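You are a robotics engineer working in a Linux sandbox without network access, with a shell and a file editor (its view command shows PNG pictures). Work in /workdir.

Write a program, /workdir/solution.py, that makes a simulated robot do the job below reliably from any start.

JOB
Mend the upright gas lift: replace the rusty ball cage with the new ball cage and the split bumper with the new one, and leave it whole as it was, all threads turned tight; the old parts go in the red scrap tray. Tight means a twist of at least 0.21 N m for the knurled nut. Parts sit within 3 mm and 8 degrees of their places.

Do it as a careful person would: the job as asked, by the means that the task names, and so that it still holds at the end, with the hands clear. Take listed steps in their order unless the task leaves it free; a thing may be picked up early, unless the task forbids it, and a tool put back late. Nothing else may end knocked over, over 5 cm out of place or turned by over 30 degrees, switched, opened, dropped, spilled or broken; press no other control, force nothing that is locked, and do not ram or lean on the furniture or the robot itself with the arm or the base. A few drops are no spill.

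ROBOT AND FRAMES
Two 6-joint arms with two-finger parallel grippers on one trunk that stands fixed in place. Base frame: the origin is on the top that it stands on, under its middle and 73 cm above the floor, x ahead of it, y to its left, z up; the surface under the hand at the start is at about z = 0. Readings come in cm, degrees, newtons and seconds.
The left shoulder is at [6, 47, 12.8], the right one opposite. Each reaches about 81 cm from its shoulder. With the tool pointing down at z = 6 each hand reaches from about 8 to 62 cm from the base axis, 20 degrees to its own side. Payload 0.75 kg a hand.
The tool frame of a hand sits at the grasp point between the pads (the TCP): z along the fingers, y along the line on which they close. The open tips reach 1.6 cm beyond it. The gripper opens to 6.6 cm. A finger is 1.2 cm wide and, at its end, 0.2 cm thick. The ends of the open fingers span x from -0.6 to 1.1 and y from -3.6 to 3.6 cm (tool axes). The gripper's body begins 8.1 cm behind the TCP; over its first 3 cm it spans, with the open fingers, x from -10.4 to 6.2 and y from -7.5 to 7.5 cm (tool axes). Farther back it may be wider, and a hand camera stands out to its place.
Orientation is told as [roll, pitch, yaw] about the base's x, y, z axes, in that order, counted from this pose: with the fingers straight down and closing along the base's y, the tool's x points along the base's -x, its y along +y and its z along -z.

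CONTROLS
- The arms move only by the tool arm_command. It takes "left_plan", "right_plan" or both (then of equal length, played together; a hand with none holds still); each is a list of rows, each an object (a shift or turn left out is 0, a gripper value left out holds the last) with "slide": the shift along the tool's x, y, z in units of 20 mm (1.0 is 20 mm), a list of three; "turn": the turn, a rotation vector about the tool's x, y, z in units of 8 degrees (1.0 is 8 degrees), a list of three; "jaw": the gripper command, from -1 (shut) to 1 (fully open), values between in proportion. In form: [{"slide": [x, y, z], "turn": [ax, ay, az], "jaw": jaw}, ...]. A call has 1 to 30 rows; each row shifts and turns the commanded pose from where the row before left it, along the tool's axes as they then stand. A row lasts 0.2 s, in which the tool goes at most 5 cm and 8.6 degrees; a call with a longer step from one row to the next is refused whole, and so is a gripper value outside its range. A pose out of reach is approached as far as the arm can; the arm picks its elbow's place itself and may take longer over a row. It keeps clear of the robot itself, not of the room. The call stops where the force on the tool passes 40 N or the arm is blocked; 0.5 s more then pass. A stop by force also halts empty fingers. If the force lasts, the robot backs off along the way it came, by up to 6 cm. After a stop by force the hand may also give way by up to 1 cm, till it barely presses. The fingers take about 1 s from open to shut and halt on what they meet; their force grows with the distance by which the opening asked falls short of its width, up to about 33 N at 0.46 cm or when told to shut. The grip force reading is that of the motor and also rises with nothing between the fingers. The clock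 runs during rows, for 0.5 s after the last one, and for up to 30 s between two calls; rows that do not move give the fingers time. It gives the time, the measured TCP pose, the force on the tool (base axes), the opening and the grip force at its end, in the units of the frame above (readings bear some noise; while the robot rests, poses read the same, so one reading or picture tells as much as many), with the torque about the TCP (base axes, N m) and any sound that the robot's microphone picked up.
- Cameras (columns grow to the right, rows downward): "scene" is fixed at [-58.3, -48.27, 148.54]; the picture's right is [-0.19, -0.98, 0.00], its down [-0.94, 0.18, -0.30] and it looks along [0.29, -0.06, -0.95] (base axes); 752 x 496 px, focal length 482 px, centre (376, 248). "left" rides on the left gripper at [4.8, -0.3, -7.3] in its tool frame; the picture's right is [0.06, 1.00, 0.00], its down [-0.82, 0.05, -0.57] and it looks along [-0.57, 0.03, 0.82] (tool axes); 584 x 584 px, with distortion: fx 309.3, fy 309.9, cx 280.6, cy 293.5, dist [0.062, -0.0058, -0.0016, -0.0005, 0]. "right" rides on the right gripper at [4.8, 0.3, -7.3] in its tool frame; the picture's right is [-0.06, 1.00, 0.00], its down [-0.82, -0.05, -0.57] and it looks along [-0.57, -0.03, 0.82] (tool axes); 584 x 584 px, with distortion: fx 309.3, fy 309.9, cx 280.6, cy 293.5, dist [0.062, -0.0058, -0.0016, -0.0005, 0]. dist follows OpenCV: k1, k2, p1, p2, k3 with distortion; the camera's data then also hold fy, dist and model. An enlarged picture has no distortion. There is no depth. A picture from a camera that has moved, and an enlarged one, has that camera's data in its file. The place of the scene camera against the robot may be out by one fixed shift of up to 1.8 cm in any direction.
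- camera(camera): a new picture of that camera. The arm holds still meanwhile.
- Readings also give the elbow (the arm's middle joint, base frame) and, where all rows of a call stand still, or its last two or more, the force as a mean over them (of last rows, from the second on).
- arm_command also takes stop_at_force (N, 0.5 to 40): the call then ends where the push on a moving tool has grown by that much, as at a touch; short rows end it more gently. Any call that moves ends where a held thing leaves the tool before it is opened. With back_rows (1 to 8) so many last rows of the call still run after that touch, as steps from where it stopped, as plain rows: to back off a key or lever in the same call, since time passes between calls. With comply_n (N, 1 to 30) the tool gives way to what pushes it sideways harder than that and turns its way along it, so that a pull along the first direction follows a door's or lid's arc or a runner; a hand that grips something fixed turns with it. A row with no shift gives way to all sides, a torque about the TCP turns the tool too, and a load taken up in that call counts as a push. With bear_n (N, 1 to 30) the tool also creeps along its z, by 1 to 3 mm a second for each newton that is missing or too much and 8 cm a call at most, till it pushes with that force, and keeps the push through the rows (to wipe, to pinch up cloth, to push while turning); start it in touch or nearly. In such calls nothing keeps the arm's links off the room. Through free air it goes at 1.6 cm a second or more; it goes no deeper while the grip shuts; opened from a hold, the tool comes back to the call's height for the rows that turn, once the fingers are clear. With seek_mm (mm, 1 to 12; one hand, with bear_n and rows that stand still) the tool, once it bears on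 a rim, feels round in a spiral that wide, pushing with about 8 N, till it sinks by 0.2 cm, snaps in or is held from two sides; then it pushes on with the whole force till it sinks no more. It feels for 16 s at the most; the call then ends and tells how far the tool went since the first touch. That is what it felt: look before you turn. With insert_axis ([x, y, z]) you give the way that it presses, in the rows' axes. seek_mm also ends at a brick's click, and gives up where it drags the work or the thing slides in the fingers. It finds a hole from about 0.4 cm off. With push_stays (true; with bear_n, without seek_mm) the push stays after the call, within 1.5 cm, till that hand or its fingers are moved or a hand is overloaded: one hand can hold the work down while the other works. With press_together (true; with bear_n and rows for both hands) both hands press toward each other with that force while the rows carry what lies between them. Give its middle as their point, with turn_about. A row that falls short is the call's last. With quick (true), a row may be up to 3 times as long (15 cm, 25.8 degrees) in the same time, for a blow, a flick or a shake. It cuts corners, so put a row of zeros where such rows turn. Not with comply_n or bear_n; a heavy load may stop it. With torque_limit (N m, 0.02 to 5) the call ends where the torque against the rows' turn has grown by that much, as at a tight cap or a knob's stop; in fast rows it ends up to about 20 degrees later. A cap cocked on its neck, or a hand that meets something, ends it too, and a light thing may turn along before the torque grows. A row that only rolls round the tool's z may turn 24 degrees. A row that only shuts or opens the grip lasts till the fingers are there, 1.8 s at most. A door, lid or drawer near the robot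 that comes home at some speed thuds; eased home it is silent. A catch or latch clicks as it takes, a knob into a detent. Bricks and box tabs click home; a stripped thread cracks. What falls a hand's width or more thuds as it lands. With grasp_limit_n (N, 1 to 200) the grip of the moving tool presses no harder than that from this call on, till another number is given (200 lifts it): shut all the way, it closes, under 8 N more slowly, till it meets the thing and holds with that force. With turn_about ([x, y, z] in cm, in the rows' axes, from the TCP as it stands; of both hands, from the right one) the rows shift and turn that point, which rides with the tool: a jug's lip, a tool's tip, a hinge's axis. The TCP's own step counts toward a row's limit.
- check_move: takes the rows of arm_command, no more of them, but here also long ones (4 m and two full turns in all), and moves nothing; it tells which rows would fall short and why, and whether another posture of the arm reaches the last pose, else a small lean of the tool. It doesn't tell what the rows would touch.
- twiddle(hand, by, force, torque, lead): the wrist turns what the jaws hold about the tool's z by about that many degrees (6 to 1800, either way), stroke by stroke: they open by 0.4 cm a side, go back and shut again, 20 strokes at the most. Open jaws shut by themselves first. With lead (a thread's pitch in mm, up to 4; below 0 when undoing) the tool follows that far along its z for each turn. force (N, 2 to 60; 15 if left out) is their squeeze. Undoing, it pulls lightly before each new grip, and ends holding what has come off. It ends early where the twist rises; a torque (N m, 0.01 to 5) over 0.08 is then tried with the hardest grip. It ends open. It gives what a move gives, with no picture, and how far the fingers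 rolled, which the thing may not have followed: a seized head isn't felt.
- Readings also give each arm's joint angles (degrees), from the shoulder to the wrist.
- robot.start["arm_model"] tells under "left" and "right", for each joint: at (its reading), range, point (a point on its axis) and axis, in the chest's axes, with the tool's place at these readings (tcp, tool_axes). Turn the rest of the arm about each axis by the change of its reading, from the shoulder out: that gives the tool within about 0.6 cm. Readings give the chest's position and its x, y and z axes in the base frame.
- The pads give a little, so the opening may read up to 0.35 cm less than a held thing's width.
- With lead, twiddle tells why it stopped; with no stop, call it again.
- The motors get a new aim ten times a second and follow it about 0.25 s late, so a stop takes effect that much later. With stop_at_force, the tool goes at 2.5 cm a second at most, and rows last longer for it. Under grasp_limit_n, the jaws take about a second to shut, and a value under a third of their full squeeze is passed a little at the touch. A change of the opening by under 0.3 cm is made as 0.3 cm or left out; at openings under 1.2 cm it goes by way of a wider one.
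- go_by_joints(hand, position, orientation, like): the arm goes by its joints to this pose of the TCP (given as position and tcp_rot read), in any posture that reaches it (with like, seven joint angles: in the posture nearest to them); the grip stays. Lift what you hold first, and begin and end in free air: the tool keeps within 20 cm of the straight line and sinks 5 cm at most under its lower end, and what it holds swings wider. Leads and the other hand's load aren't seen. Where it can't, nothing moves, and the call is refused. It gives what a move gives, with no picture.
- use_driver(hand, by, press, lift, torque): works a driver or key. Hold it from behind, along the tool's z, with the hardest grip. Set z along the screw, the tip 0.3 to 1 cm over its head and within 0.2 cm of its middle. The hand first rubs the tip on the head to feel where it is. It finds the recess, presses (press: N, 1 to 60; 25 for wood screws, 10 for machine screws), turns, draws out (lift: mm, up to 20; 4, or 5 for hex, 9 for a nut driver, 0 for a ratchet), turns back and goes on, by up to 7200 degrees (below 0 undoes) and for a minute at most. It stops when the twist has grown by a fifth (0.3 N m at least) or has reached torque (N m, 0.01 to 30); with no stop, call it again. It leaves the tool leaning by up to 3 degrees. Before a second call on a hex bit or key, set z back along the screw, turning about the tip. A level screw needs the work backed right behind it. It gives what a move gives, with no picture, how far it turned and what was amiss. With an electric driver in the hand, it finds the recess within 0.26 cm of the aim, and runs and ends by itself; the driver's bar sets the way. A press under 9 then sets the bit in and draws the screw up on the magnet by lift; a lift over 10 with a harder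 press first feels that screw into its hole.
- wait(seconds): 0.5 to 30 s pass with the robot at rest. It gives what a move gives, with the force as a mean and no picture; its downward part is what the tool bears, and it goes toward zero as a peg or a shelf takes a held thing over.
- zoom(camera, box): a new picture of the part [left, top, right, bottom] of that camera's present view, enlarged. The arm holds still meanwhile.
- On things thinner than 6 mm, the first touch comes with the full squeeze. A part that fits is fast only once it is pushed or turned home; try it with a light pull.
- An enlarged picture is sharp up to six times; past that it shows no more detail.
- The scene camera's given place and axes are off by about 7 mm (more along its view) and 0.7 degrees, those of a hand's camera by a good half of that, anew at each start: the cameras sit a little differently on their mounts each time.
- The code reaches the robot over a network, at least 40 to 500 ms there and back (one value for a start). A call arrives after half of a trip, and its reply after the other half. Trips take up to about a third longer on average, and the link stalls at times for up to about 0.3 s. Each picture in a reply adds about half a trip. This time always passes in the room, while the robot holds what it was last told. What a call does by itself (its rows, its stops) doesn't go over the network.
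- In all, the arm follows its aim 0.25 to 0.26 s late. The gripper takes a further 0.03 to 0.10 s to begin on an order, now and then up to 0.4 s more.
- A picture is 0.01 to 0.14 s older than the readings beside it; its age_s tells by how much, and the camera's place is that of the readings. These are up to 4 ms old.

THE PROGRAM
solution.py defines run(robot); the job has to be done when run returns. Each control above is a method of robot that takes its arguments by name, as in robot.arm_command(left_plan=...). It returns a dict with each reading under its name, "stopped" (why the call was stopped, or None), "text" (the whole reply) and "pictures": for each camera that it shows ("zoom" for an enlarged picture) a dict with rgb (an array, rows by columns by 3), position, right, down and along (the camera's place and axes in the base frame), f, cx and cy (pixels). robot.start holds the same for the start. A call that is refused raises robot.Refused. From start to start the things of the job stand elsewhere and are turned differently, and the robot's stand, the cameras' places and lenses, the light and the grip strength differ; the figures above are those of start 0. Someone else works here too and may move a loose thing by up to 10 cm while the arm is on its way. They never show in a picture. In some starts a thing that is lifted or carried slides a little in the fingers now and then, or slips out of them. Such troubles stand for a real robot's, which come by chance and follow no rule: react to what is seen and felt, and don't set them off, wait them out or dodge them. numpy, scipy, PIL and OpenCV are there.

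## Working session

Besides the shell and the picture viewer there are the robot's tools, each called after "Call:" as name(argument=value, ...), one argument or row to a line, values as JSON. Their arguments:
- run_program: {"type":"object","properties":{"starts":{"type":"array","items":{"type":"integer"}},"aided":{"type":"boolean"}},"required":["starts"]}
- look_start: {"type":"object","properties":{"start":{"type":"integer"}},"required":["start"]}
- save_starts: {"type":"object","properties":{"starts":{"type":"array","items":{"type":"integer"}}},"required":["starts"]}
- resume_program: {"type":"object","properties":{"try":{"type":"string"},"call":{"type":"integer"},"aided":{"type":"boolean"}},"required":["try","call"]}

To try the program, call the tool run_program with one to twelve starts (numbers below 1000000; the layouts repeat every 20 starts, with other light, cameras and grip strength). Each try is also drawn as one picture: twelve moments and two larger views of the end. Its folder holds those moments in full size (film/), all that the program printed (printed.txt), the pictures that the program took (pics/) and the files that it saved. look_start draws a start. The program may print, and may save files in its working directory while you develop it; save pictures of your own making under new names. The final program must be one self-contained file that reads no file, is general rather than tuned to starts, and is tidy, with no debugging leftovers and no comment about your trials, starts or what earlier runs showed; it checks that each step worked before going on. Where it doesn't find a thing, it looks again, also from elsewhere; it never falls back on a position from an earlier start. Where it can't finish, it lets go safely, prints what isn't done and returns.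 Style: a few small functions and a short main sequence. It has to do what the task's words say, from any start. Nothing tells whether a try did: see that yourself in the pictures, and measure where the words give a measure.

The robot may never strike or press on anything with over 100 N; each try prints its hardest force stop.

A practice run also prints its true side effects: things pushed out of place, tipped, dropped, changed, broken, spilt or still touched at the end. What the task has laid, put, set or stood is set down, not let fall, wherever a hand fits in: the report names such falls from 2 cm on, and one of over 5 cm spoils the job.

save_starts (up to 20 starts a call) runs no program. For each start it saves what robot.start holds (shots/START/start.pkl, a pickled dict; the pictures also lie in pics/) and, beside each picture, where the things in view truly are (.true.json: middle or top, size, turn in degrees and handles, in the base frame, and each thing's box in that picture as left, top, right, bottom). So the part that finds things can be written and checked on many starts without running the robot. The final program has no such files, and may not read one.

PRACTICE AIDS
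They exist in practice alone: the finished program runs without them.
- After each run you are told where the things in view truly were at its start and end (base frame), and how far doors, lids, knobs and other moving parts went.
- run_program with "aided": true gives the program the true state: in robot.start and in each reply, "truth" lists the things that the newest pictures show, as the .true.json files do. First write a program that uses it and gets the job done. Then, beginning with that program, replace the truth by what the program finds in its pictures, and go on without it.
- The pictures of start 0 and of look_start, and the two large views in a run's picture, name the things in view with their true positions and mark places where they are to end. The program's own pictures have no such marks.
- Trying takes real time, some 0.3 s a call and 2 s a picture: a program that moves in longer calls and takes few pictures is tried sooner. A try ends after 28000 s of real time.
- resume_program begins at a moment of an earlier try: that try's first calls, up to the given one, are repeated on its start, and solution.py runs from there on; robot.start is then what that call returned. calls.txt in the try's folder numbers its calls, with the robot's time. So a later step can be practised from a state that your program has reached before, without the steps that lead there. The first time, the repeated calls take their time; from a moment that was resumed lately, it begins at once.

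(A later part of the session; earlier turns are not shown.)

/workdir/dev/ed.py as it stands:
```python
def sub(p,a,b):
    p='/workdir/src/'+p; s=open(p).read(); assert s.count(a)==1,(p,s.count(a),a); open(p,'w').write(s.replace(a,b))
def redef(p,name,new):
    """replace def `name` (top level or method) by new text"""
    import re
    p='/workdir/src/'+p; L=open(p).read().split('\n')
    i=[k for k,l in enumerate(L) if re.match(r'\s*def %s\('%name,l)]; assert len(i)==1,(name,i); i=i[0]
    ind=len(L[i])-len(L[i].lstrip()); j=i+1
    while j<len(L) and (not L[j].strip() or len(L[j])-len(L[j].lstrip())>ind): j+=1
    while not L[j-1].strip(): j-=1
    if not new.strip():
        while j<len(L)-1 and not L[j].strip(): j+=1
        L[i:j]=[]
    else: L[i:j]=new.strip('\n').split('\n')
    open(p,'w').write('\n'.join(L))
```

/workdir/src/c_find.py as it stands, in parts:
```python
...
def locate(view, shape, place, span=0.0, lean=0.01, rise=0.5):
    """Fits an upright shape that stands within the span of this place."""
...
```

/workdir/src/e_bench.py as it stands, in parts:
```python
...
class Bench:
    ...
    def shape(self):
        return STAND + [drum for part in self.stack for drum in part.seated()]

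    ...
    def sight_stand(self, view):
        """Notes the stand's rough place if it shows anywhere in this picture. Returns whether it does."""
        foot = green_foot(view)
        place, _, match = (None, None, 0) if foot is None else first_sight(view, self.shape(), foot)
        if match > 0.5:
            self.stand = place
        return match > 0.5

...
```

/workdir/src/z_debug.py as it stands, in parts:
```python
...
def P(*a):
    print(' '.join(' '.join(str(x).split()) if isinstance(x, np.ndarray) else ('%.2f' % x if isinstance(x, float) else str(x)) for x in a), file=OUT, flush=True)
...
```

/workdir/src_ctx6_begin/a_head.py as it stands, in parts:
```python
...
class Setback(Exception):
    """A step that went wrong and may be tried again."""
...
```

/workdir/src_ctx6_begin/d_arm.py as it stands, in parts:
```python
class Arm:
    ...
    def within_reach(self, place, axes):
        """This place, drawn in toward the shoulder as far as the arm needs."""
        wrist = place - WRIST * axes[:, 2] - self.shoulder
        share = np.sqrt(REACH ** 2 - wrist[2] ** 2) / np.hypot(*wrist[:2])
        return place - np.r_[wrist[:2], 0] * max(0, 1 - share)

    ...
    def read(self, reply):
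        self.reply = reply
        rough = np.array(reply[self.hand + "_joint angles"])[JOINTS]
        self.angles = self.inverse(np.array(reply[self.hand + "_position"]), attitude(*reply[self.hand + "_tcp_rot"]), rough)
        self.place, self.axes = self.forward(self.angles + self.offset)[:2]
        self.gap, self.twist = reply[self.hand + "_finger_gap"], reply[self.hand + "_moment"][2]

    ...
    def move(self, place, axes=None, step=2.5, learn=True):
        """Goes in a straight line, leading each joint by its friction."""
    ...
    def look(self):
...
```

View /workdir/m.png

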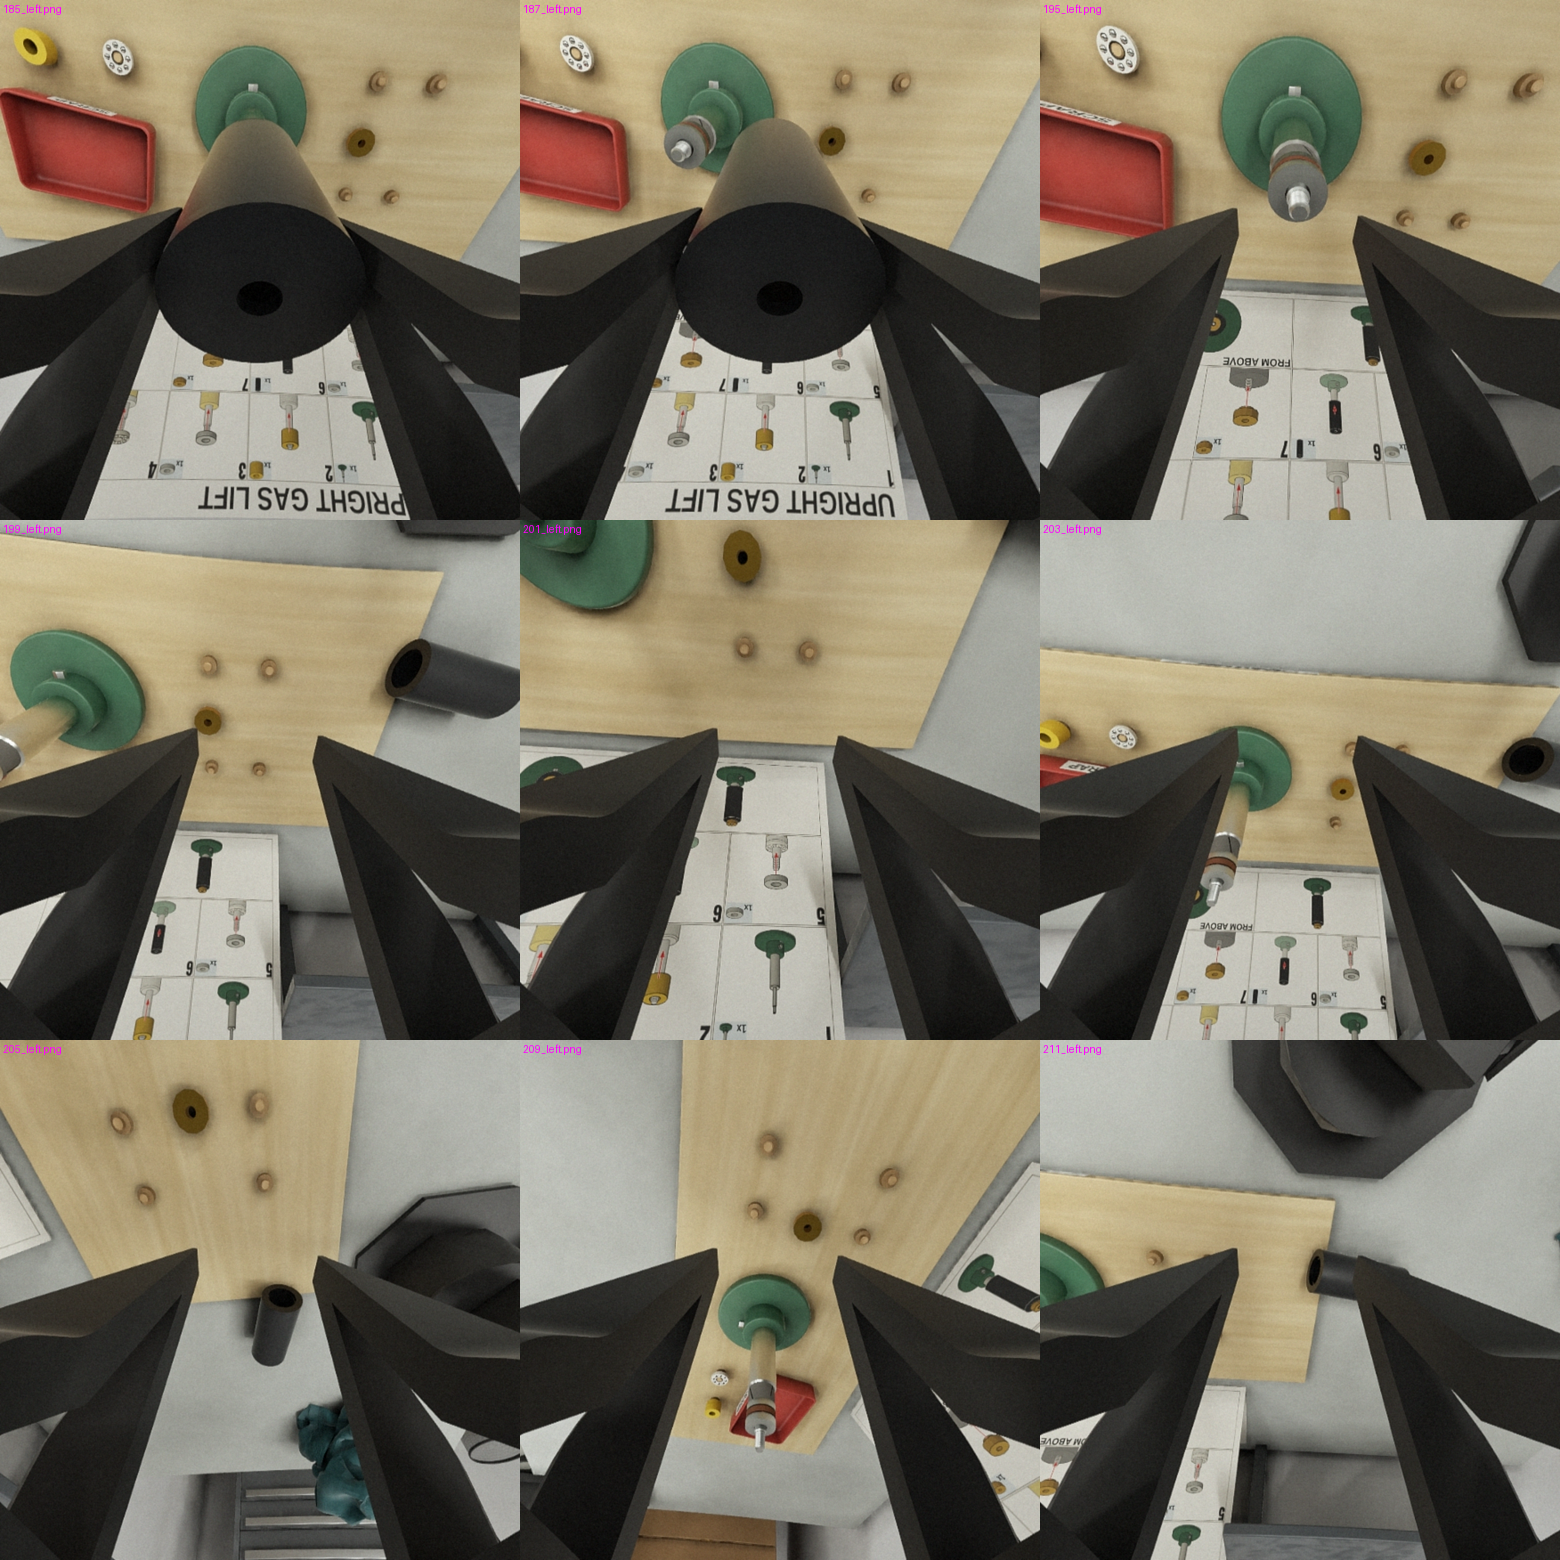

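```bash
cd /workdir && cat > /tmp/e6.py <<'E'
exec(open('/workdir/dev/ed.py').read())
redef('e_bench.py','see_stand','''
    def see_stand(self, view, span=0, least=0.6, drums=None):
        """Measures the stand's place anew, within the span. Returns whether the picture shows it well enough."""
        place, _, match = locate(view, self.shape()[:drums], self.stand, span, lean=0.1)
        P('   stand', place, match)  #D
        if match > least:
            self.stand = place
        return match > least
''')
redef('e_bench.py','check_stand','''
    def check_stand(self, view):
        """Measures the stand's place, if need be without its top part. If it isn't there, looks for it from farther back."""
        if not (self.see_stand(view) or self.see_stand(view, 1.5, 0.55) or self.see_stand(view, 1.5, 0.75, drums=-1)):
            arm = self.fitter
            arm.move(arm.within_reach(arm.place + [-4, 0, 4], arm.wanted))
            self.sight_stand(arm.look())
            raise Setback("the stand is not where it was")
''')
E
python3 /tmp/e6.py; cp -r src src_ctx6_prefallen; grep -h -A1 "held the outer" runs/03[01]_*/out.txt | grep stand | awk '{print $NF}' | sort -n | awk '{printf "%s ",$1}'; echo; ls runs/029_start209/dbg | tr '\n' ' ' | cut -c1-900; grep -n "spotted? the knurled" runs/029_start209/out.txt | head; grep -n "shut the knurled" runs/029_start209/out.txt | cut -c1-100
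```

```text
0)] 0)] 0)] 0)] 0)] 0)] 0)] 0)] 0)] 0)] 0)] 0)] 0)] 0)] 0)] 0)] 0)] 0)] 0)] 0)] 0)] 0)] 0)] 0)] 0)] 0)] 0)] 0)] 0)] 0)] 0)] 0)] 0)] 0)] 0)] 0)] 0)] 0)] 0)] 0)] 0)] 0)] 0)] 0.10 0.13 0.28 0.28 0.28 0.28 0.28 0.28 0.28 0.29 0.29 0.29 0.29 0.29 0.29 0.29 0.29 0.29 0.30 0.30 0.30 0.30 0.31 0.31 0.31 0.31 0.32 0.32 0.32 0.33 0.33 0.33 0.34 0.34 0.35 0.35 0.35 0.35 0.35 0.36 0.36 0.37 0.37 0.38 0.38 0.39 0.40 0.69 0.69 0.70 0.71 0.71 0.72 0.72 0.73 0.74 0.74 0.75 0.75 0.75 0.76 0.76 0.76 0.77 0.78 0.78 0.78 0.79 0.79 0.79 0.80 0.80 0.80 0.80 0.80 0.80 0.80 0.81 0.81 0.81 0.81 0.81 0.81 0.81 0.81 0.81 0.82 0.82 0.83 0.83 0.83 0.84 
001.jpg 004.jpg 005.jpg 007.jpg 009.jpg 011.jpg 013.jpg 017.jpg 018.jpg 020.jpg 022.jpg 024.jpg 026.jpg 032.jpg 034.jpg 041.jpg 045.jpg 050.jpg 052.jpg 055.jpg 058.jpg 060.jpg 063.jpg 070.jpg 072.jpg 075.jpg 079.jpg 081.jpg 084.jpg 088.jpg 090.jpg 093.jpg 097.jpg 099.jpg 105.jpg 109.jpg 111.jpg 115.jpg 129.jpg 132.jpg 134.jpg 136.jpg 138.jpg 141.jpg 143.jpg 145.jpg 150.jpg 152.jpg 154.jpg 157.jpg 160.jpg 162.jpg 164.jpg 168.jpg 170.jpg 172.jpg 175.jpg 178.jpg 180.jpg 182.jpg 187.jpg 189.jpg 193.jpg 200.jpg 202.jpg 205.jpg 214.jpg 221.jpg 223.jpg 226.jpg 234.jpg 241.jpg 243.jpg 246.jpg 256.jpg 258.jpg 266.jpg 272.jpg 279.jpg 284.jpg 291.jpg 293.jpg 296.jpg 304.jpg 311.jpg 313.jpg 316.jpg 326.jpg 328.jpg 335.jpg 341.jpg 348.jpg 353.jpg 355.jpg 373.jpg 375.jpg 378.jpg 380.jpg 384.jpg 387.jpg 391.jpg 398.jpg 402.jpg 405.jpg 407.jpg 416.jpg 419.jpg 421.jpg 437.jpg 440.jpg 444.jpg 448.jpg 452.
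85:   spotted? the knurled nut [36.94 19.78 0.69] 0.71 tone [-1.26 -0.17 -0.76] dist 32
86:   spotted? the knurled nut [40.01 33.87 -2.85] 0.73 tone [-0.51 -0.08 -0.07] dist 35
89:   spotted? the knurled nut [36.99 19.79 0.7 ] 0.75 tone [-1.23 -0.2 -0.77] dist 32
359:   spotted? the knurled nut [36.92 19.92 0.71] 0.69 tone [-1.38 -0.2 -0.75] dist 15
360:   spotted? the knurled nut [36.9 19.95 0.77] 0.74 tone [-1.42 -0.21 -0.71] dist 12
375:   spotted? the knurled nut [33.49 26.88 0.74] 0.73 tone [-1.26 -0.19 -0.79] dist 15
376:   spotted? the knurled nut [33.53 26.86 0.76] 0.76 tone [-1.13 -0.18 -0.77] dist 12
362:shut the knurled nut #623 t921 l [37.39 19.97 2.9 ] [-5. 12.3 40.3] gap 2.76 F [0.1, -1.2, 25.2]
366:shut the knurled nut #639 t940 l [37.33 20. 2.9 ] [-4.7 11.6 40. ] gap 2.71 F [0.5, 3.7, 20.6] M
```

```bash
cd /workdir && wc -l src/*.py && cat src/a_head.py src/b_vision.py
```

```text
   68 src/a_head.py
  166 src/b_vision.py
  101 src/c_find.py
  229 src/d_arm.py
  235 src/e_bench.py
  426 src/f_job.py
   94 src/z_debug.py
 1319 total
"""Mends the upright gas lift: swaps its split bumper and rusty ball cage for the new ones.

All places are measured by fitting the edges of simple models to the hand cameras' pictures.
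Lengths are in cm, angles in degrees. A part's place is the middle of its underside.
"""
from contextlib import suppress

import cv2
import numpy as np
from scipy.optimize import least_squares
from scipy.spatial.transform import Rotation

UP = np.array([0.0, 0.0, 1.0])
LEVEL = np.eye(3)
TOOL_DOWN = np.diag([-1.0, 1.0, -1.0])
RIM = np.array([[np.cos(angle), np.sin(angle), 0] for angle in np.radians(np.arange(0, 360, 5))])
WORKSPACE = (0, 62), (-55, 60)
JOINTS = [0, 1, 3, 4, 5, 6]
TIP = 1.6  # from the tool point to the fingertips
PAD = 0.3  # from the tool point to the middle of the pads
OPEN = 6.6
WRIST = 20.0  # from the wrist to the tool point
REACH = 59.0  # from the shoulder to the wrist
STROKE = 165  # the last joint turns this far to either side

# Shapes are stacks of drums: (radius, bottom, top, rounding, bore).
STAND = [(6, 0.1, 1.6, 0.2, 0), (2.6, 1.4, 4.75, 0.2, 0), (1.4, 4.75, 12.35, 0, 0), (0.5, 12.5, 16.7, 0, 0), (0.4, 16.8, 18.1, 0, 0)]
WASHER = [(1.3, 0, 0.6, 0, 0.55)]
CAGE = [(1.3, 0.12, 0.68, 0, 0.55)]
BUMPER = [(1.25, 0, 1.8, 0, 0.55)]
TUBE = [(2.5, 0, 10.8, 0, 0.55)]
NUT = [(1.48, 0.4, 1.3, 0, 0.43)]
ROD_TIP = 18.2
SHOULDER = 16.8  # of the rod, where the nut seats
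THREAD_START = 17.45  # the nut's height on the thread's first turn
HANDOVER = -9, -14  # where the arms pass parts to each other: ahead of the stand, and toward the fitting arm
TIGHT = 0.33  # N m, beyond what the wrist's own friction reads


class Setback(Exception):
    """A step that went wrong and may be tried again."""


def spin(vector):
    return Rotation.from_rotvec(vector, degrees=True).as_matrix()


def turn_between(start, end):
    return Rotation.from_matrix(end @ start.T).as_rotvec(degrees=True)


def attitude(roll=0.0, pitch=0.0, yaw=0.0):
    return Rotation.from_euler("xyz", [roll, pitch, yaw], degrees=True).as_matrix() @ TOOL_DOWN


def righting(axis):
    """The least turn that makes this axis point up."""
    return Rotation.align_vectors([UP], [axis])[0].as_matrix()


def bearing(vector):
    return np.degrees(np.arctan2(vector[1], vector[0]))


def level_distance(a, b):
    return np.linalg.norm(a[..., :2] - b[..., :2], axis=-1)


class View:
    """A picture together with the pose of the camera that took it."""

    def __init__(self, picture, eye, axes, board):
        self.rgb, self.eye, self.axes, self.board = picture["rgb"], eye, axes, board
        self.focal = np.array([picture["f"], picture.get("fy", picture["f"])])
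        self.centre = np.array([picture["cx"], picture["cy"]]) - 0.5
        self.dist = np.array(picture.get("dist", np.zeros(5)), float)
        self.smooth = cv2.GaussianBlur(self.rgb.astype(np.float32) / 255, (0, 0), 0.7)
        self.masked = np.zeros(self.rgb.shape[:2], np.uint8)

    def project(self, points):
        local = (points - self.eye) @ self.axes
        depth = np.maximum(local[..., 2], 0.35 * np.linalg.norm(local, axis=-1))
        x, y = local[..., 0] / depth, local[..., 1] / depth
        k1, k2, p1, p2, k3 = self.dist
        rr = x * x + y * y
        gain = 1 + rr * (k1 + rr * (k2 + rr * k3))
        bent = [x * gain + 2 * p1 * x * y + p2 * (rr + 2 * x * x), y * gain + 2 * p2 * x * y + p1 * (rr + 2 * y * y)]
        return np.stack(bent, -1) * self.focal + self.centre

    def apart(self, point, other):
        """How far the line of sight through a point passes from another point."""
        return np.linalg.norm(np.cross(point - self.eye, other - self.eye)) / np.linalg.norm(point - self.eye)

    def sample(self, pixels, image=None, border=0):
        pixels = pixels.astype(np.float32)
        image = self.smooth if image is None else image
        return cv2.remap(image, pixels[..., 0], pixels[..., 1], cv2.INTER_LINEAR, borderValue=border)

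    def sees(self, pixels):
        return self.sample(pixels, self.masked, 255) == 0

    def tones(self, pixels):
        """Logarithms of the colours at these pixels, against the board's colour."""
        return np.log(self.sample(pixels) + 0.02) - self.board

    def plan(self, height, cell):
        """The level plane at this height, seen from above: its points, their tones, and which of them are in view."""
        x, y = np.meshgrid(*(np.arange(*span, cell) for span in WORKSPACE), indexing="ij")
        points = np.dstack([x, y, np.full_like(x, height)])
        pixels = self.project(points)
        return points, self.tones(pixels), self.sees(pixels)

    def normals(self, points, tangents):
        pixels = self.project(points)
        along = self.project(points + 0.01 * tangents) - pixels
        along /= np.linalg.norm(along, axis=-1, keepdims=True) + 1e-9
        return pixels, along[..., ::-1] * [1, -1]

    def edges(self, pixels, normals, reach):
        """The strongest edge near each pixel along its normal: its place, its strength, and whether it is in view."""
        steps = np.arange(-reach - 1, reach + 1.01, 0.5)
        line = pixels[:, None] + normals[:, None] * steps[:, None]
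        colours = self.sample(line)
        slope = np.linalg.norm(colours[:, 2:] - colours[:, :-2], axis=2)
        before, here, after = slope[:, :-2], slope[:, 1:-1], slope[:, 2:]
        peaks = here * ((here >= before) & (here >= after))
        best = np.arange(len(pixels)), np.argmax(peaks * np.exp(-0.5 * (steps[2:-2] / reach) ** 2), 1)
        bend = np.minimum(before[best] - 2 * here[best] + after[best], -1e-9)
        shift = steps[2:-2][best[1]] + np.clip(0.25 * (before[best] - after[best]) / bend, -0.25, 0.25)
        return pixels + normals * shift[:, None], peaks[best], self.sees(line).all(1)


def hidden(points, eye, radius, low, high):
    """Which points an upright cylinder on the z axis hides from the eye."""
    ray = eye - points
    ends = (np.array([[low + 0.02], [high]]) - points[:, 2]) / ray[:, 2]
    first, last = np.maximum(ends.min(0), 1e-3), np.minimum(ends.max(0), 1)
    nearest = np.clip(-(points[:, :2] * ray[:, :2]).sum(1) / (ray[:, :2] ** 2).sum(1), first, last)
    return (last > first) & (np.linalg.norm(points[:, :2] + nearest[:, None] * ray[:, :2], axis=1) < radius)


def outline(shape, eye):
    """Points and tangents of the visible edges of a stack of drums (radius, bottom, top, rounding, bore)."""
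    out, around = RIM, np.cross(UP, RIM)
    points, tangents = [], []
    for index, (radius, low, high, rounding, bore) in enumerate(shape):
        facing = out @ eye > radius
        found = []
        for height, side, keep in ((high, 1, ~facing | (rounding == 0)), (low, -1, facing)):
            core = out * (radius - rounding) + UP * (height - side * rounding)
            ray = eye - core
            slant = np.clip(side * (np.arctan2(ray[:, 2], (ray * out).sum(1)) - np.pi / 2), 0, np.pi / 2)[:, None]
            found.append(((core + rounding * (out * np.cos(slant) + side * UP * np.sin(slant)))[keep], around[keep]))
        if bore:
            found.append(((out * bore + UP * high)[::2], around[::2]))
        if np.hypot(*eye[:2]) > radius:
            heights = np.arange(low + rounding + 0.1, high - rounding - 0.05, 0.25)
            for side in (1, -1):
                angle = np.arctan2(eye[1], eye[0]) + side * np.arccos(radius / np.hypot(*eye[:2]))
                flank = radius * np.array([np.cos(angle), np.sin(angle), 0]) + heights[:, None] * UP
                found.append((flank, np.tile(UP, (len(flank), 1))))
        for edge, tangent in found:
            shown = np.ones(len(edge), bool)
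            for other, drum in enumerate(shape):
                if other != index:
                    shown &= ~hidden(edge, eye, drum[0] + 0.04, drum[1], drum[2])
            points.append(edge[shown])
            tangents.append(tangent[shown])
    return np.vstack(points), np.vstack(tangents)


def finger_edges(gap, lengths):
    """Outer edge, tip and inner edge of each finger in the tool frame, as (start, direction, stations)."""
    for side in (1, -1):
        mirror = np.array([1, side, 1])
        yield np.array([0.815, gap / 2 + 0.38, TIP]) * mirror, np.array([0.19, 0.476, -1]) * mirror, lengths
        yield np.array([0.815, gap / 2, TIP]) * mirror, np.array([-0.94, 0, 0]), np.linspace(0.15, 0.85, len(lengths))
        yield np.array([-0.125, gap / 2, TIP]) * mirror, np.array([-0.39, 0.115, -1]) * mirror, lengths


def finger_outline(gap):
    edges = list(finger_edges(gap, np.linspace(0.15, 1.5, 22)))
    return (np.vstack([start + at[:, None] * way for start, way, at in edges]),
            np.vstack([np.tile(way, (len(at), 1)) for _, way, at in edges]))


def fit(view, model, place, axes, spread, reaches=(8, 5, 3, 2, 2)):
    """Moves a model's edges onto the picture's. spread: doubt of its turn (degrees) and shift (cm), in its own axes.
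    Returns its place, its axes, and the share of its edges in view that match."""
    state, spread = np.zeros(6), np.array(spread, float)

    def posed(change):
        return place + axes @ change[3:], axes @ spin(change[:3])

    def pixels_at(change):
        origin, frame = posed(change)
        return view.project(origin + points @ frame.T)

    for reach in reaches:
        origin, frame = posed(state)
        points, tangents = model(frame.T @ (view.eye - origin))
        pixels, normals = view.normals(origin + points @ frame.T, tangents @ frame.T)
        targets, strength, seen = view.edges(pixels, normals, reach)
        slopes = np.array([((pixels_at(state + step) - pixels) * normals).sum(1) for step in np.eye(6) * 1e-3]).T * 1e3
        for _ in range(4):
            miss = ((pixels_at(state) - targets) * normals).sum(1)
            weight = seen * np.clip(strength / 0.04 - 0.2, 0, 1) / (1 + (miss / (0.3 * reach)) ** 2) ** 2
            normal = slopes.T @ (weight[:, None] * slopes) + np.diag(spread ** -2)
            state -= np.linalg.solve(normal, slopes.T @ (weight * miss) + state / spread ** 2)
    good = seen & (abs(miss) < 1) & (strength > 0.012)
    return *posed(state), good.sum() / max(seen.sum(), 0.5 * len(seen))


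def best_shift(view, model, place, axes, shifts, turns=None):
    """Of many shifts (and small turns) of a model, the index of the one whose edges cross most contrast."""
    points, tangents = model(axes.T @ (view.eye - place))
    keep = slice(None, None, max(1, len(points) // 150))
    arms, tangents = points[keep] @ axes.T, tangents[keep] @ axes.T
    _, normals = view.normals(place + arms, tangents)
    moved = place + arms + shifts[:, None]
    if turns is not None:
        moved = moved + np.cross(np.radians(turns)[:, None], arms)
    pixels = view.project(moved)
    contrast = np.linalg.norm(view.sample(pixels + 2 * normals) - view.sample(pixels - 2 * normals), axis=2)
    inside = view.sees(pixels + 2 * normals) & view.sees(pixels - 2 * normals)
    return np.argmax((np.sqrt(np.minimum(contrast, 0.3)) * inside).sum(1))


def grid(*spans):
    """All combinations of values within each (half width, step)."""
    axes = [np.arange(-round(half / step), round(half / step) + 1) * step for half, step in spans]
    return np.stack(np.meshgrid(*axes, indexing="ij"), -1).reshape(-1, len(spans))
```

```bash
cd /workdir && cat src/c_find.py src/d_arm.py
```

```text
def solid(shape):
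    return lambda eye: outline(shape, eye)


def best_fit(view, shape, starts, axes, spread):
    return max((fit(view, solid(shape), start, axes, spread, (5, 3, 2, 2)) for start in starts), key=lambda found: found[2])


def locate(view, shape, place, span=0.0, lean=0.01, rise=0.5):
    """Fits an upright shape that stands within the span of this place."""
    starts = [place]
    if span:
        shifts = grid((span, span / 15), (span, span / 15), (0, 1))
        starts.append(place + shifts[best_shift(view, solid(shape), place, LEVEL, shifts)])
    return best_fit(view, shape, starts, LEVEL, [lean, lean, 0.01, 1, 1, rise])


def first_sight(view, shape, place):
    """Fits the stand in a picture whose camera pose is several degrees off."""
    place = locate(view, shape[:1], place, span=4, rise=2)[0]
    turns = grid((8, 0.5), (8, 0.5), (0, 1))
    axes = spin(turns[best_shift(view, solid(shape), place, LEVEL, 0 * turns, turns)])
    return fit(view, solid(shape), place, axes, [3, 3, 0.01, 1, 1, 1])


def green_foot(view):
    """The rough place of the stand's green foot, or None."""
    points, tones, seen = view.plan(2.8, 0.25)
    greenness = tones[..., 1] - tones[..., 0]
    green = seen & (greenness - np.median(greenness[seen]) > 0.33)
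    disc = cv2.getStructuringElement(cv2.MORPH_ELLIPSE, (49, 49)).astype(np.float32)
    share = cv2.filter2D(green.astype(np.float32), -1, disc / disc.sum())
    return points.reshape(-1, 3)[share.argmax()] - 1.6 * UP if share.max() > 0.25 else None


def circles(view, radius, height, count=8):
    """The likeliest middles of level circles of this radius at this height."""
    cell = 0.1
    points, tones, seen = view.plan(height, cell)
    gx, gy = (cv2.Sobel(tones, -1, *order) / 8 for order in ((0, 1), (1, 0)))
    strength = (gx * gx + gy * gy).sum(2) + 0.03 ** 2
    seen = cv2.erode(seen.astype(np.uint8), np.ones((5, 5), np.uint8))
    x, y = np.meshgrid(*[np.arange(-int(radius / cell) - 3, int(radius / cell) + 4) * cell] * 2, indexing="ij")
    rim, angle = np.exp(-0.5 * ((np.hypot(x, y) - radius) / cell) ** 2), 2 * np.arctan2(y, x)
    score = sum(cv2.filter2D(seen * field.sum(2) / strength, -1, rim * wave(angle) / rim.sum())
                for field, wave in ((gx * gx - gy * gy, np.cos), (2 * gx * gy, np.sin)))
    peaks = (score == cv2.dilate(score, np.ones((21, 21), np.uint8))) & (score > 0.25)
    return points[peaks][np.argsort(-score[peaks])[:count]]


def top_tone(view, shape, place):
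    """The typical tone of a part's top face, as (brightness, green over red, blue over green)."""
    radius, _, top, _, bore = shape[0]
    points = RIM * (bore + (radius - bore) * np.array([0.2, 0.5, 0.8]))[:, None, None] + top * UP
    tone = np.median(view.tones(view.project(place + points)), axis=(0, 1))
    return np.r_[tone.mean(), np.diff(tone)]


def stack_height(view, radius, stand):
    """How high the topmost ring of this radius stands on the rod, by the far half of its rim."""
    def far_rim(eye):
        shown = (RIM @ eye < 0.3 * np.hypot(*eye[:2])) & ~hidden(RIM * radius, eye, 0.6, -1, 3)
        return RIM[shown] * radius, np.cross(UP, RIM)[shown]

    places = stand + 15 * UP + grid((0.04, 0.04), (0.04, 0.04), (3, 0.05))
    middle = places.mean(0)
    return (places[best_shift(view, far_rim, middle, LEVEL, places - middle)] - stand)[2]


def bare_board(view, height, cell):
    """Which cells of the plan show nothing but the board."""
    _, tones, seen = view.plan(height, cell)
    hue = np.linalg.norm(np.diff(cv2.GaussianBlur(tones, (0, 0), 1), axis=2), axis=2)
    grain = abs(cv2.GaussianBlur(tones.mean(2), (0, 0), 1) - cv2.GaussianBlur(tones.mean(2), (0, 0), 4))
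    return seen & (hue < 0.13) & (grain < 0.07) & (tones.mean(2) > -0.6)


def is_red(tones):
    return (tones[..., 0] - tones[..., 1] > 0.45) & (tones[..., 1] - tones[..., 2] < 0.1)


def red_round(view, place):
    """Whether the picture shows red all round this place."""
    pixels = view.project(place + 2.1 * RIM)[None]
    seen = view.sees(pixels)
    return seen.mean() > 0.4 and is_red(view.tones(pixels))[seen].mean() > 0.75


def red_tray(view, height):
    """The middle of the tray's rim at this height and its long direction, or None unless all of it is in view."""
    cell = 0.2
    points, tones, seen = view.plan(height, cell)
    red = (seen & is_red(tones)).astype(np.uint8)
    for contour in cv2.findContours(red, cv2.RETR_EXTERNAL, cv2.CHAIN_APPROX_SIMPLE)[0]:
        corners = cv2.boxPoints(cv2.minAreaRect(contour))[:, ::-1] * cell + points[0, 0, :2]
        short, long = sorted(np.diff(corners[:3], axis=0), key=np.linalg.norm)
        if 8 < np.linalg.norm(short) < 12.5 and 12.5 < np.linalg.norm(long) < 17:
            return np.r_[corners.mean(0), height], np.r_[long / np.linalg.norm(long), 0]
    return None


class Arm:
    """One arm: its kinematics, the calibration of its joints and camera, and motion against joint friction."""

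    FRICTION = np.array([0.28, 0.58, 0.45, 0.15, 0.15, 0.4])

    def __init__(self, robot, hand):
        self.robot, self.hand = robot, hand
        model, chest = robot.start["arm_model"][hand], np.array(robot.start["chest position"])
        self.home = np.array(model["at"])[JOINTS]
        self.pivots = np.array(model["point"])[JOINTS] + chest
        self.hinges = np.array(model["axis"])[JOINTS]
        self.home_pose = np.array(model["tcp"]) + chest, Rotation.from_matrix(np.array(model["tool_axes"]).T).as_matrix()
        self.shoulder = self.pivots[1]
        self.side = np.sign(self.shoulder[1])
        self.offset = np.zeros(6)
        self.sag = np.array([0, -0.35, -0.05, 0.2, 0, 0])
        self.board = np.zeros(3, np.float32)
        self.part = self.last_part = self.hold = None
        self.read(robot.start)
        self.aim, self.wanted = self.angles, self.axes
        picture = robot.start["pictures"][hand]
        lens = Rotation.from_matrix(np.array([picture["right"], picture["down"], picture["along"]]).T).as_matrix()
        self.mount = self.axes.T @ (picture["position"] - self.place), self.axes.T @ lens

    def forward(self, angles):
        axes, shift, hinges, pivots = np.eye(3), np.zeros(3), [], []
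        for hinge, pivot, turn in zip(self.hinges, self.pivots, spin(self.hinges * (angles - self.home)[:, None])):
            hinges.append(axes @ hinge)
            pivots.append(axes @ pivot + shift)
            shift, axes = shift + axes @ (pivot - turn @ pivot), axes @ turn
        place = axes @ self.home_pose[0] + shift
        jacobian = np.vstack([np.radians(np.cross(hinges, place - np.array(pivots))).T, np.array(hinges).T])
        return place, axes @ self.home_pose[1], jacobian

    def inverse(self, place, axes, angles):
        for _ in range(40):
            at, frame, jacobian = self.forward(angles)
            miss = np.r_[place - at, turn_between(frame, axes)]
            if abs(miss).max() < 1e-4:
                return angles
            step = np.linalg.lstsq(jacobian, miss, rcond=None)[0]
            angles = angles + step * min(1, 15 / abs(step).max())
        raise Setback("a place is out of the arm's reach")

    def within_reach(self, place, axes):
        """This place, drawn in toward the shoulder as far as the arm needs."""
        wrist = place - WRIST * axes[:, 2] - self.shoulder
        share = np.sqrt(REACH ** 2 - wrist[2] ** 2) / np.hypot(*wrist[:2])
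        return place - np.r_[wrist[:2], 0] * max(0, 1 - share)

    def last_joint(self, place, axes):
        """About the angle of the last joint in this pose, anticlockwise from above."""
        toward = place - WRIST * axes[:, 2] - self.shoulder
        return (bearing(np.cross(axes[:, 1], UP)) - bearing(toward) + 180) % 360 - 180

    def reaches(self, place, axes):
        return np.allclose(self.within_reach(place, axes), place) and abs(self.last_joint(place, axes)) < STROKE - 10

    def read(self, reply):
        self.reply = reply
        rough = np.array(reply[self.hand + "_joint angles"])[JOINTS]
        self.angles = self.inverse(np.array(reply[self.hand + "_position"]), attitude(*reply[self.hand + "_tcp_rot"]), rough)
        self.place, self.axes = self.forward(self.angles + self.offset)[:2]
        self.gap, self.twist = reply[self.hand + "_finger_gap"], reply[self.hand + "_moment"][2]

    def command(self, rows, aim, **options):
        """Plays rows that lead to these joint aims. Returns why the call was stopped, or None."""
        try:
            self.read(self.robot.arm_command(**{self.hand + "_plan": rows}, **options))
        except self.robot.Refused as why:
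            raise Setback(f"a move was refused ({why})") from why
        self.aim = self.angles if self.reply["stopped"] else aim
        return self.reply["stopped"]

    def send(self, aims):
        """Plays a list of joint aims as rows."""
        for first in range(0, len(aims), 30):
            rows, (place, axes, _) = [], self.forward(self.aim)
            for aim in aims[first:first + 30]:
                at, frame, _ = self.forward(aim)
                rows.append({"slide": (axes.T @ (at - place) / 2).tolist(), "turn": (axes.T @ turn_between(axes, frame) / 8).tolist()})
                place, axes = at, frame
            if self.command(rows, aim):
                raise Setback(self.reply["stopped"])

    def move(self, place, axes=None, step=2.5, learn=True):
        """Goes in a straight line, leading each joint by its friction."""
        self.wanted = self.wanted if axes is None else axes
        turn = turn_between(self.axes, self.wanted)
        count = int(np.ceil(max(np.linalg.norm(place - self.place) / step, np.linalg.norm(turn) / 6, 1)))
        shares = np.arange(1, count + 1) / count
        if count > 2:
            shares = np.r_[shares[:-1], 1 - 0.5 / count, 1 - 0.15 / count, 1]
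        path, angles = [], self.angles + self.offset
        for share in shares:
            angles = self.inverse(self.place + share * (place - self.place), spin(share * turn) @ self.axes, angles)
            path.append(angles - self.offset)
        start, anchor, way, aims = self.angles, self.angles, np.zeros(6), []
        for angles in path:
            moving = abs(angles - anchor) > 0.08
            way, anchor = np.where(moving, np.sign(angles - anchor), way), np.where(moving, angles, anchor)
            aims.append(angles + self.sag + way * self.FRICTION)
        self.send(aims + aims[-1:])
        if learn:
            self.sag = self.sag + 0.4 * ((way != 0) & (abs(self.angles - start) > 0.3)) * np.clip(path[-1] - self.angles, -0.6, 0.6)

    def settle(self, place, sideways=0.06, upward=0.1):
        """Nudges the three big joints till the tool is at the place and stays there with them relaxed. False if it doesn't."""
        sag, relaxed = self.sag, False
        for _ in range(14):
            miss = place - self.place
            there = np.hypot(*miss[:2]) < sideways * (1 + relaxed / 2) and abs(miss[2]) < upward * (1 + relaxed / 2)
            if there and relaxed:
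                return True
            jacobian = self.forward(self.angles + self.offset)[2]
            nudge = np.r_[np.linalg.solve(jacobian[:3, :3], miss), 0, 0, 0] * (not there)
            way = np.sign(nudge) * (abs(nudge) > [0.04, 0.08, 0.1, 1, 1, 1])
            goal, relaxed = self.angles + nudge * abs(way), there
            self.send([np.r_[(goal + self.sag + way * self.FRICTION)[:3], self.aim[3:]]] * 2)
            self.sag = self.sag + 0.4 * abs(way) * np.clip(goal - self.angles, -0.4, 0.4)
        P('   unsettled', place - self.place)  #D
        self.sag = sag
        return False

    def roll(self, angle, step=23.9, **options):
        """Turns the last joint alone to this angle, anticlockwise from above. Returns why it was stopped, or None."""
        start = self.side * self.aim[5]
        count = int(np.ceil(abs(angle - start) / step)) or 1
        rows = [{"turn": [0, 0, (start - angle) / count / 8]}] * count
        stopped = self.command(rows, np.r_[self.aim[:5], self.side * angle], **options)
        self.wanted = self.wanted @ spin(UP * (start - self.side * self.aim[5]))
        return stopped

    def jaws(self, gap, force=200):
        if gap == 0 or abs(gap - self.gap) > 0.2:
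            self.command([{"jaw": min(1.0, 2 * gap / OPEN - 1)}], self.aim, grasp_limit_n=force)

    def grips(self, part):
        return abs(self.gap + 0.12 - 2 * part.radius) < 0.35

    def take(self, part, place):
        """Notes that the fingers hold this part, which stands upright at this place."""
        frame = spin(UP * bearing(np.cross(self.axes[:, 1], UP)))
        self.part = self.last_part = part
        self.hold = self.axes.T @ (place - self.place) * [1, 0, 1], self.axes.T @ frame

    def holding_at(self, place, axes):
        """The tool pose, near this attitude, that puts the held part upright at this place."""
        axes = righting(axes @ self.hold[1][:, 2]) @ axes
        return place - axes @ self.hold[0], axes

    def held_place(self):
        return self.place + self.axes @ self.hold[0]

    def hang(self):
        """How far the held part reaches beyond the fingertips."""
        return self.hold[0][2] - TIP if self.part else 0

    def holds_well(self, part):
        """Whether the fingers hold this part about straight, and deep enough."""
        return self.part is part and self.hang() < part.grip + 0.8 and abs(self.hold[1][0, 2]) < 0.17

    def see_held(self, view):
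        """Measures how the part lies in the fingers, where it may have slid or tipped, and masks it in the picture."""
        part = self.part
        if not self.grips(part):
            raise Setback(part.name + " has left the fingers")
        slides = np.arange(-1, part.height - self.hang() + 0.6, 0.25)
        for slips, tip in (([0], 0), *((slides, tip) for tip in (0, -15, 15, -30, 30))):
            starts = [self.held_place() + slip * self.axes[:, 2] for slip in slips]
            place, axes, match = best_fit(view, part.shape, starts, self.axes @ self.hold[1] @ spin([0, tip, 0]), [0.15, 3, 0.01, 1, 1, 0.5])
            P('   held', part.name, self.axes.T @ (place - self.place), 'lean', (self.axes.T @ axes)[:2, 2] * 57.3, match, len(slips), tip)  #D
            if match > (0.8 if len(slips) == 1 else 0.6):
                break
        else:
            raise Setback(part.name + " lies askew in the fingers")
        self.hold = self.axes.T @ (place - self.place), self.axes.T @ axes
        rim = RIM * (part.radius + 0.1)
        corners = view.project(place + np.vstack([rim, rim + part.height * UP]) @ axes.T)
        cv2.fillConvexPoly(view.masked, cv2.convexHull(corners.round().astype(np.int32)), 255)

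    def lift(self, height, step):
        """Raises the held part till it is seen to be at this height."""
        for _ in range(3):
            self.move(self.within_reach(self.place + (height - self.held_place()[2]) * UP, self.wanted), step=step)
            self.see_held(self.look())
            if self.held_place()[2] > height - 0.7:
                return

    def look(self):
        picture = self.robot.camera(camera=self.hand)["pictures"][self.hand]
        view = View(picture, self.place + self.axes @ self.mount[0], self.axes @ self.mount[1], self.board)
        edges = [start + at[:, None] * way for start, way, at in finger_edges(self.gap, np.linspace(0, 7, 8))]
        for outer, tip, inner in (edges[:3], edges[3:]):
            corners = view.project(self.place + np.vstack([outer[::-1], tip[:1], inner]) @ self.axes.T)
            cv2.fillPoly(view.masked, [corners.round().astype(np.int32)], 255)
        view.masked = cv2.dilate(view.masked, np.ones((5, 5), np.uint8))
        return view

    def calibrate_camera(self):
        """Finds where the camera sits against the open fingers, from their outline in its picture."""
        view = self.look()
        view.masked[:] = 0
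        edges = finger_outline(self.gap)
        shifts = grid((1.4, 0.1), (1.2, 0.1), (1.4, 0.2)) @ self.axes.T
        place = self.place + shifts[best_shift(view, lambda eye: edges, self.place, self.axes, shifts)]
        place, axes, match = fit(view, lambda eye: edges, place, self.axes, [0.8] * 3 + [1] * 3, (5, 3, 2, 2))
        P(self.hand, 'mount', match, axes.T @ (view.eye - place))  #D
        if match > 0.8:
            self.mount = axes.T @ (view.eye - place), axes.T @ view.axes
        return match > 0.8

    def calibrate_joints(self, sights, known):
        """Finds the joint offsets that make all sights (angles, point, axis) agree on one point of an upright axis."""
        def misses(guess):
            parts = [guess[:6] / [0.8, 0.8, 0.8, 3, 3, 3]] + ([] if known is None else [(guess[6:] - known) / 0.2])
            for angles, point, axis in sights:
                place, axes, _ = self.forward(angles + guess[:6])
                parts += [(place + axes @ point - guess[6:]) / 0.07, (axes @ axis)[:2] / np.radians(0.15)]
            return np.concatenate(parts)

        place, axes, _ = self.forward(sights[0][0] + self.offset)
        found = least_squares(misses, np.r_[self.offset, place + axes @ sights[0][1]], loss="soft_l1").x
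        P(self.hand, 'cal', found, 'res %.2f' % abs(misses(found)[6:]).max())  #D
        self.offset = found[:6]
        self.read(self.reply)
        return found[6:]
```

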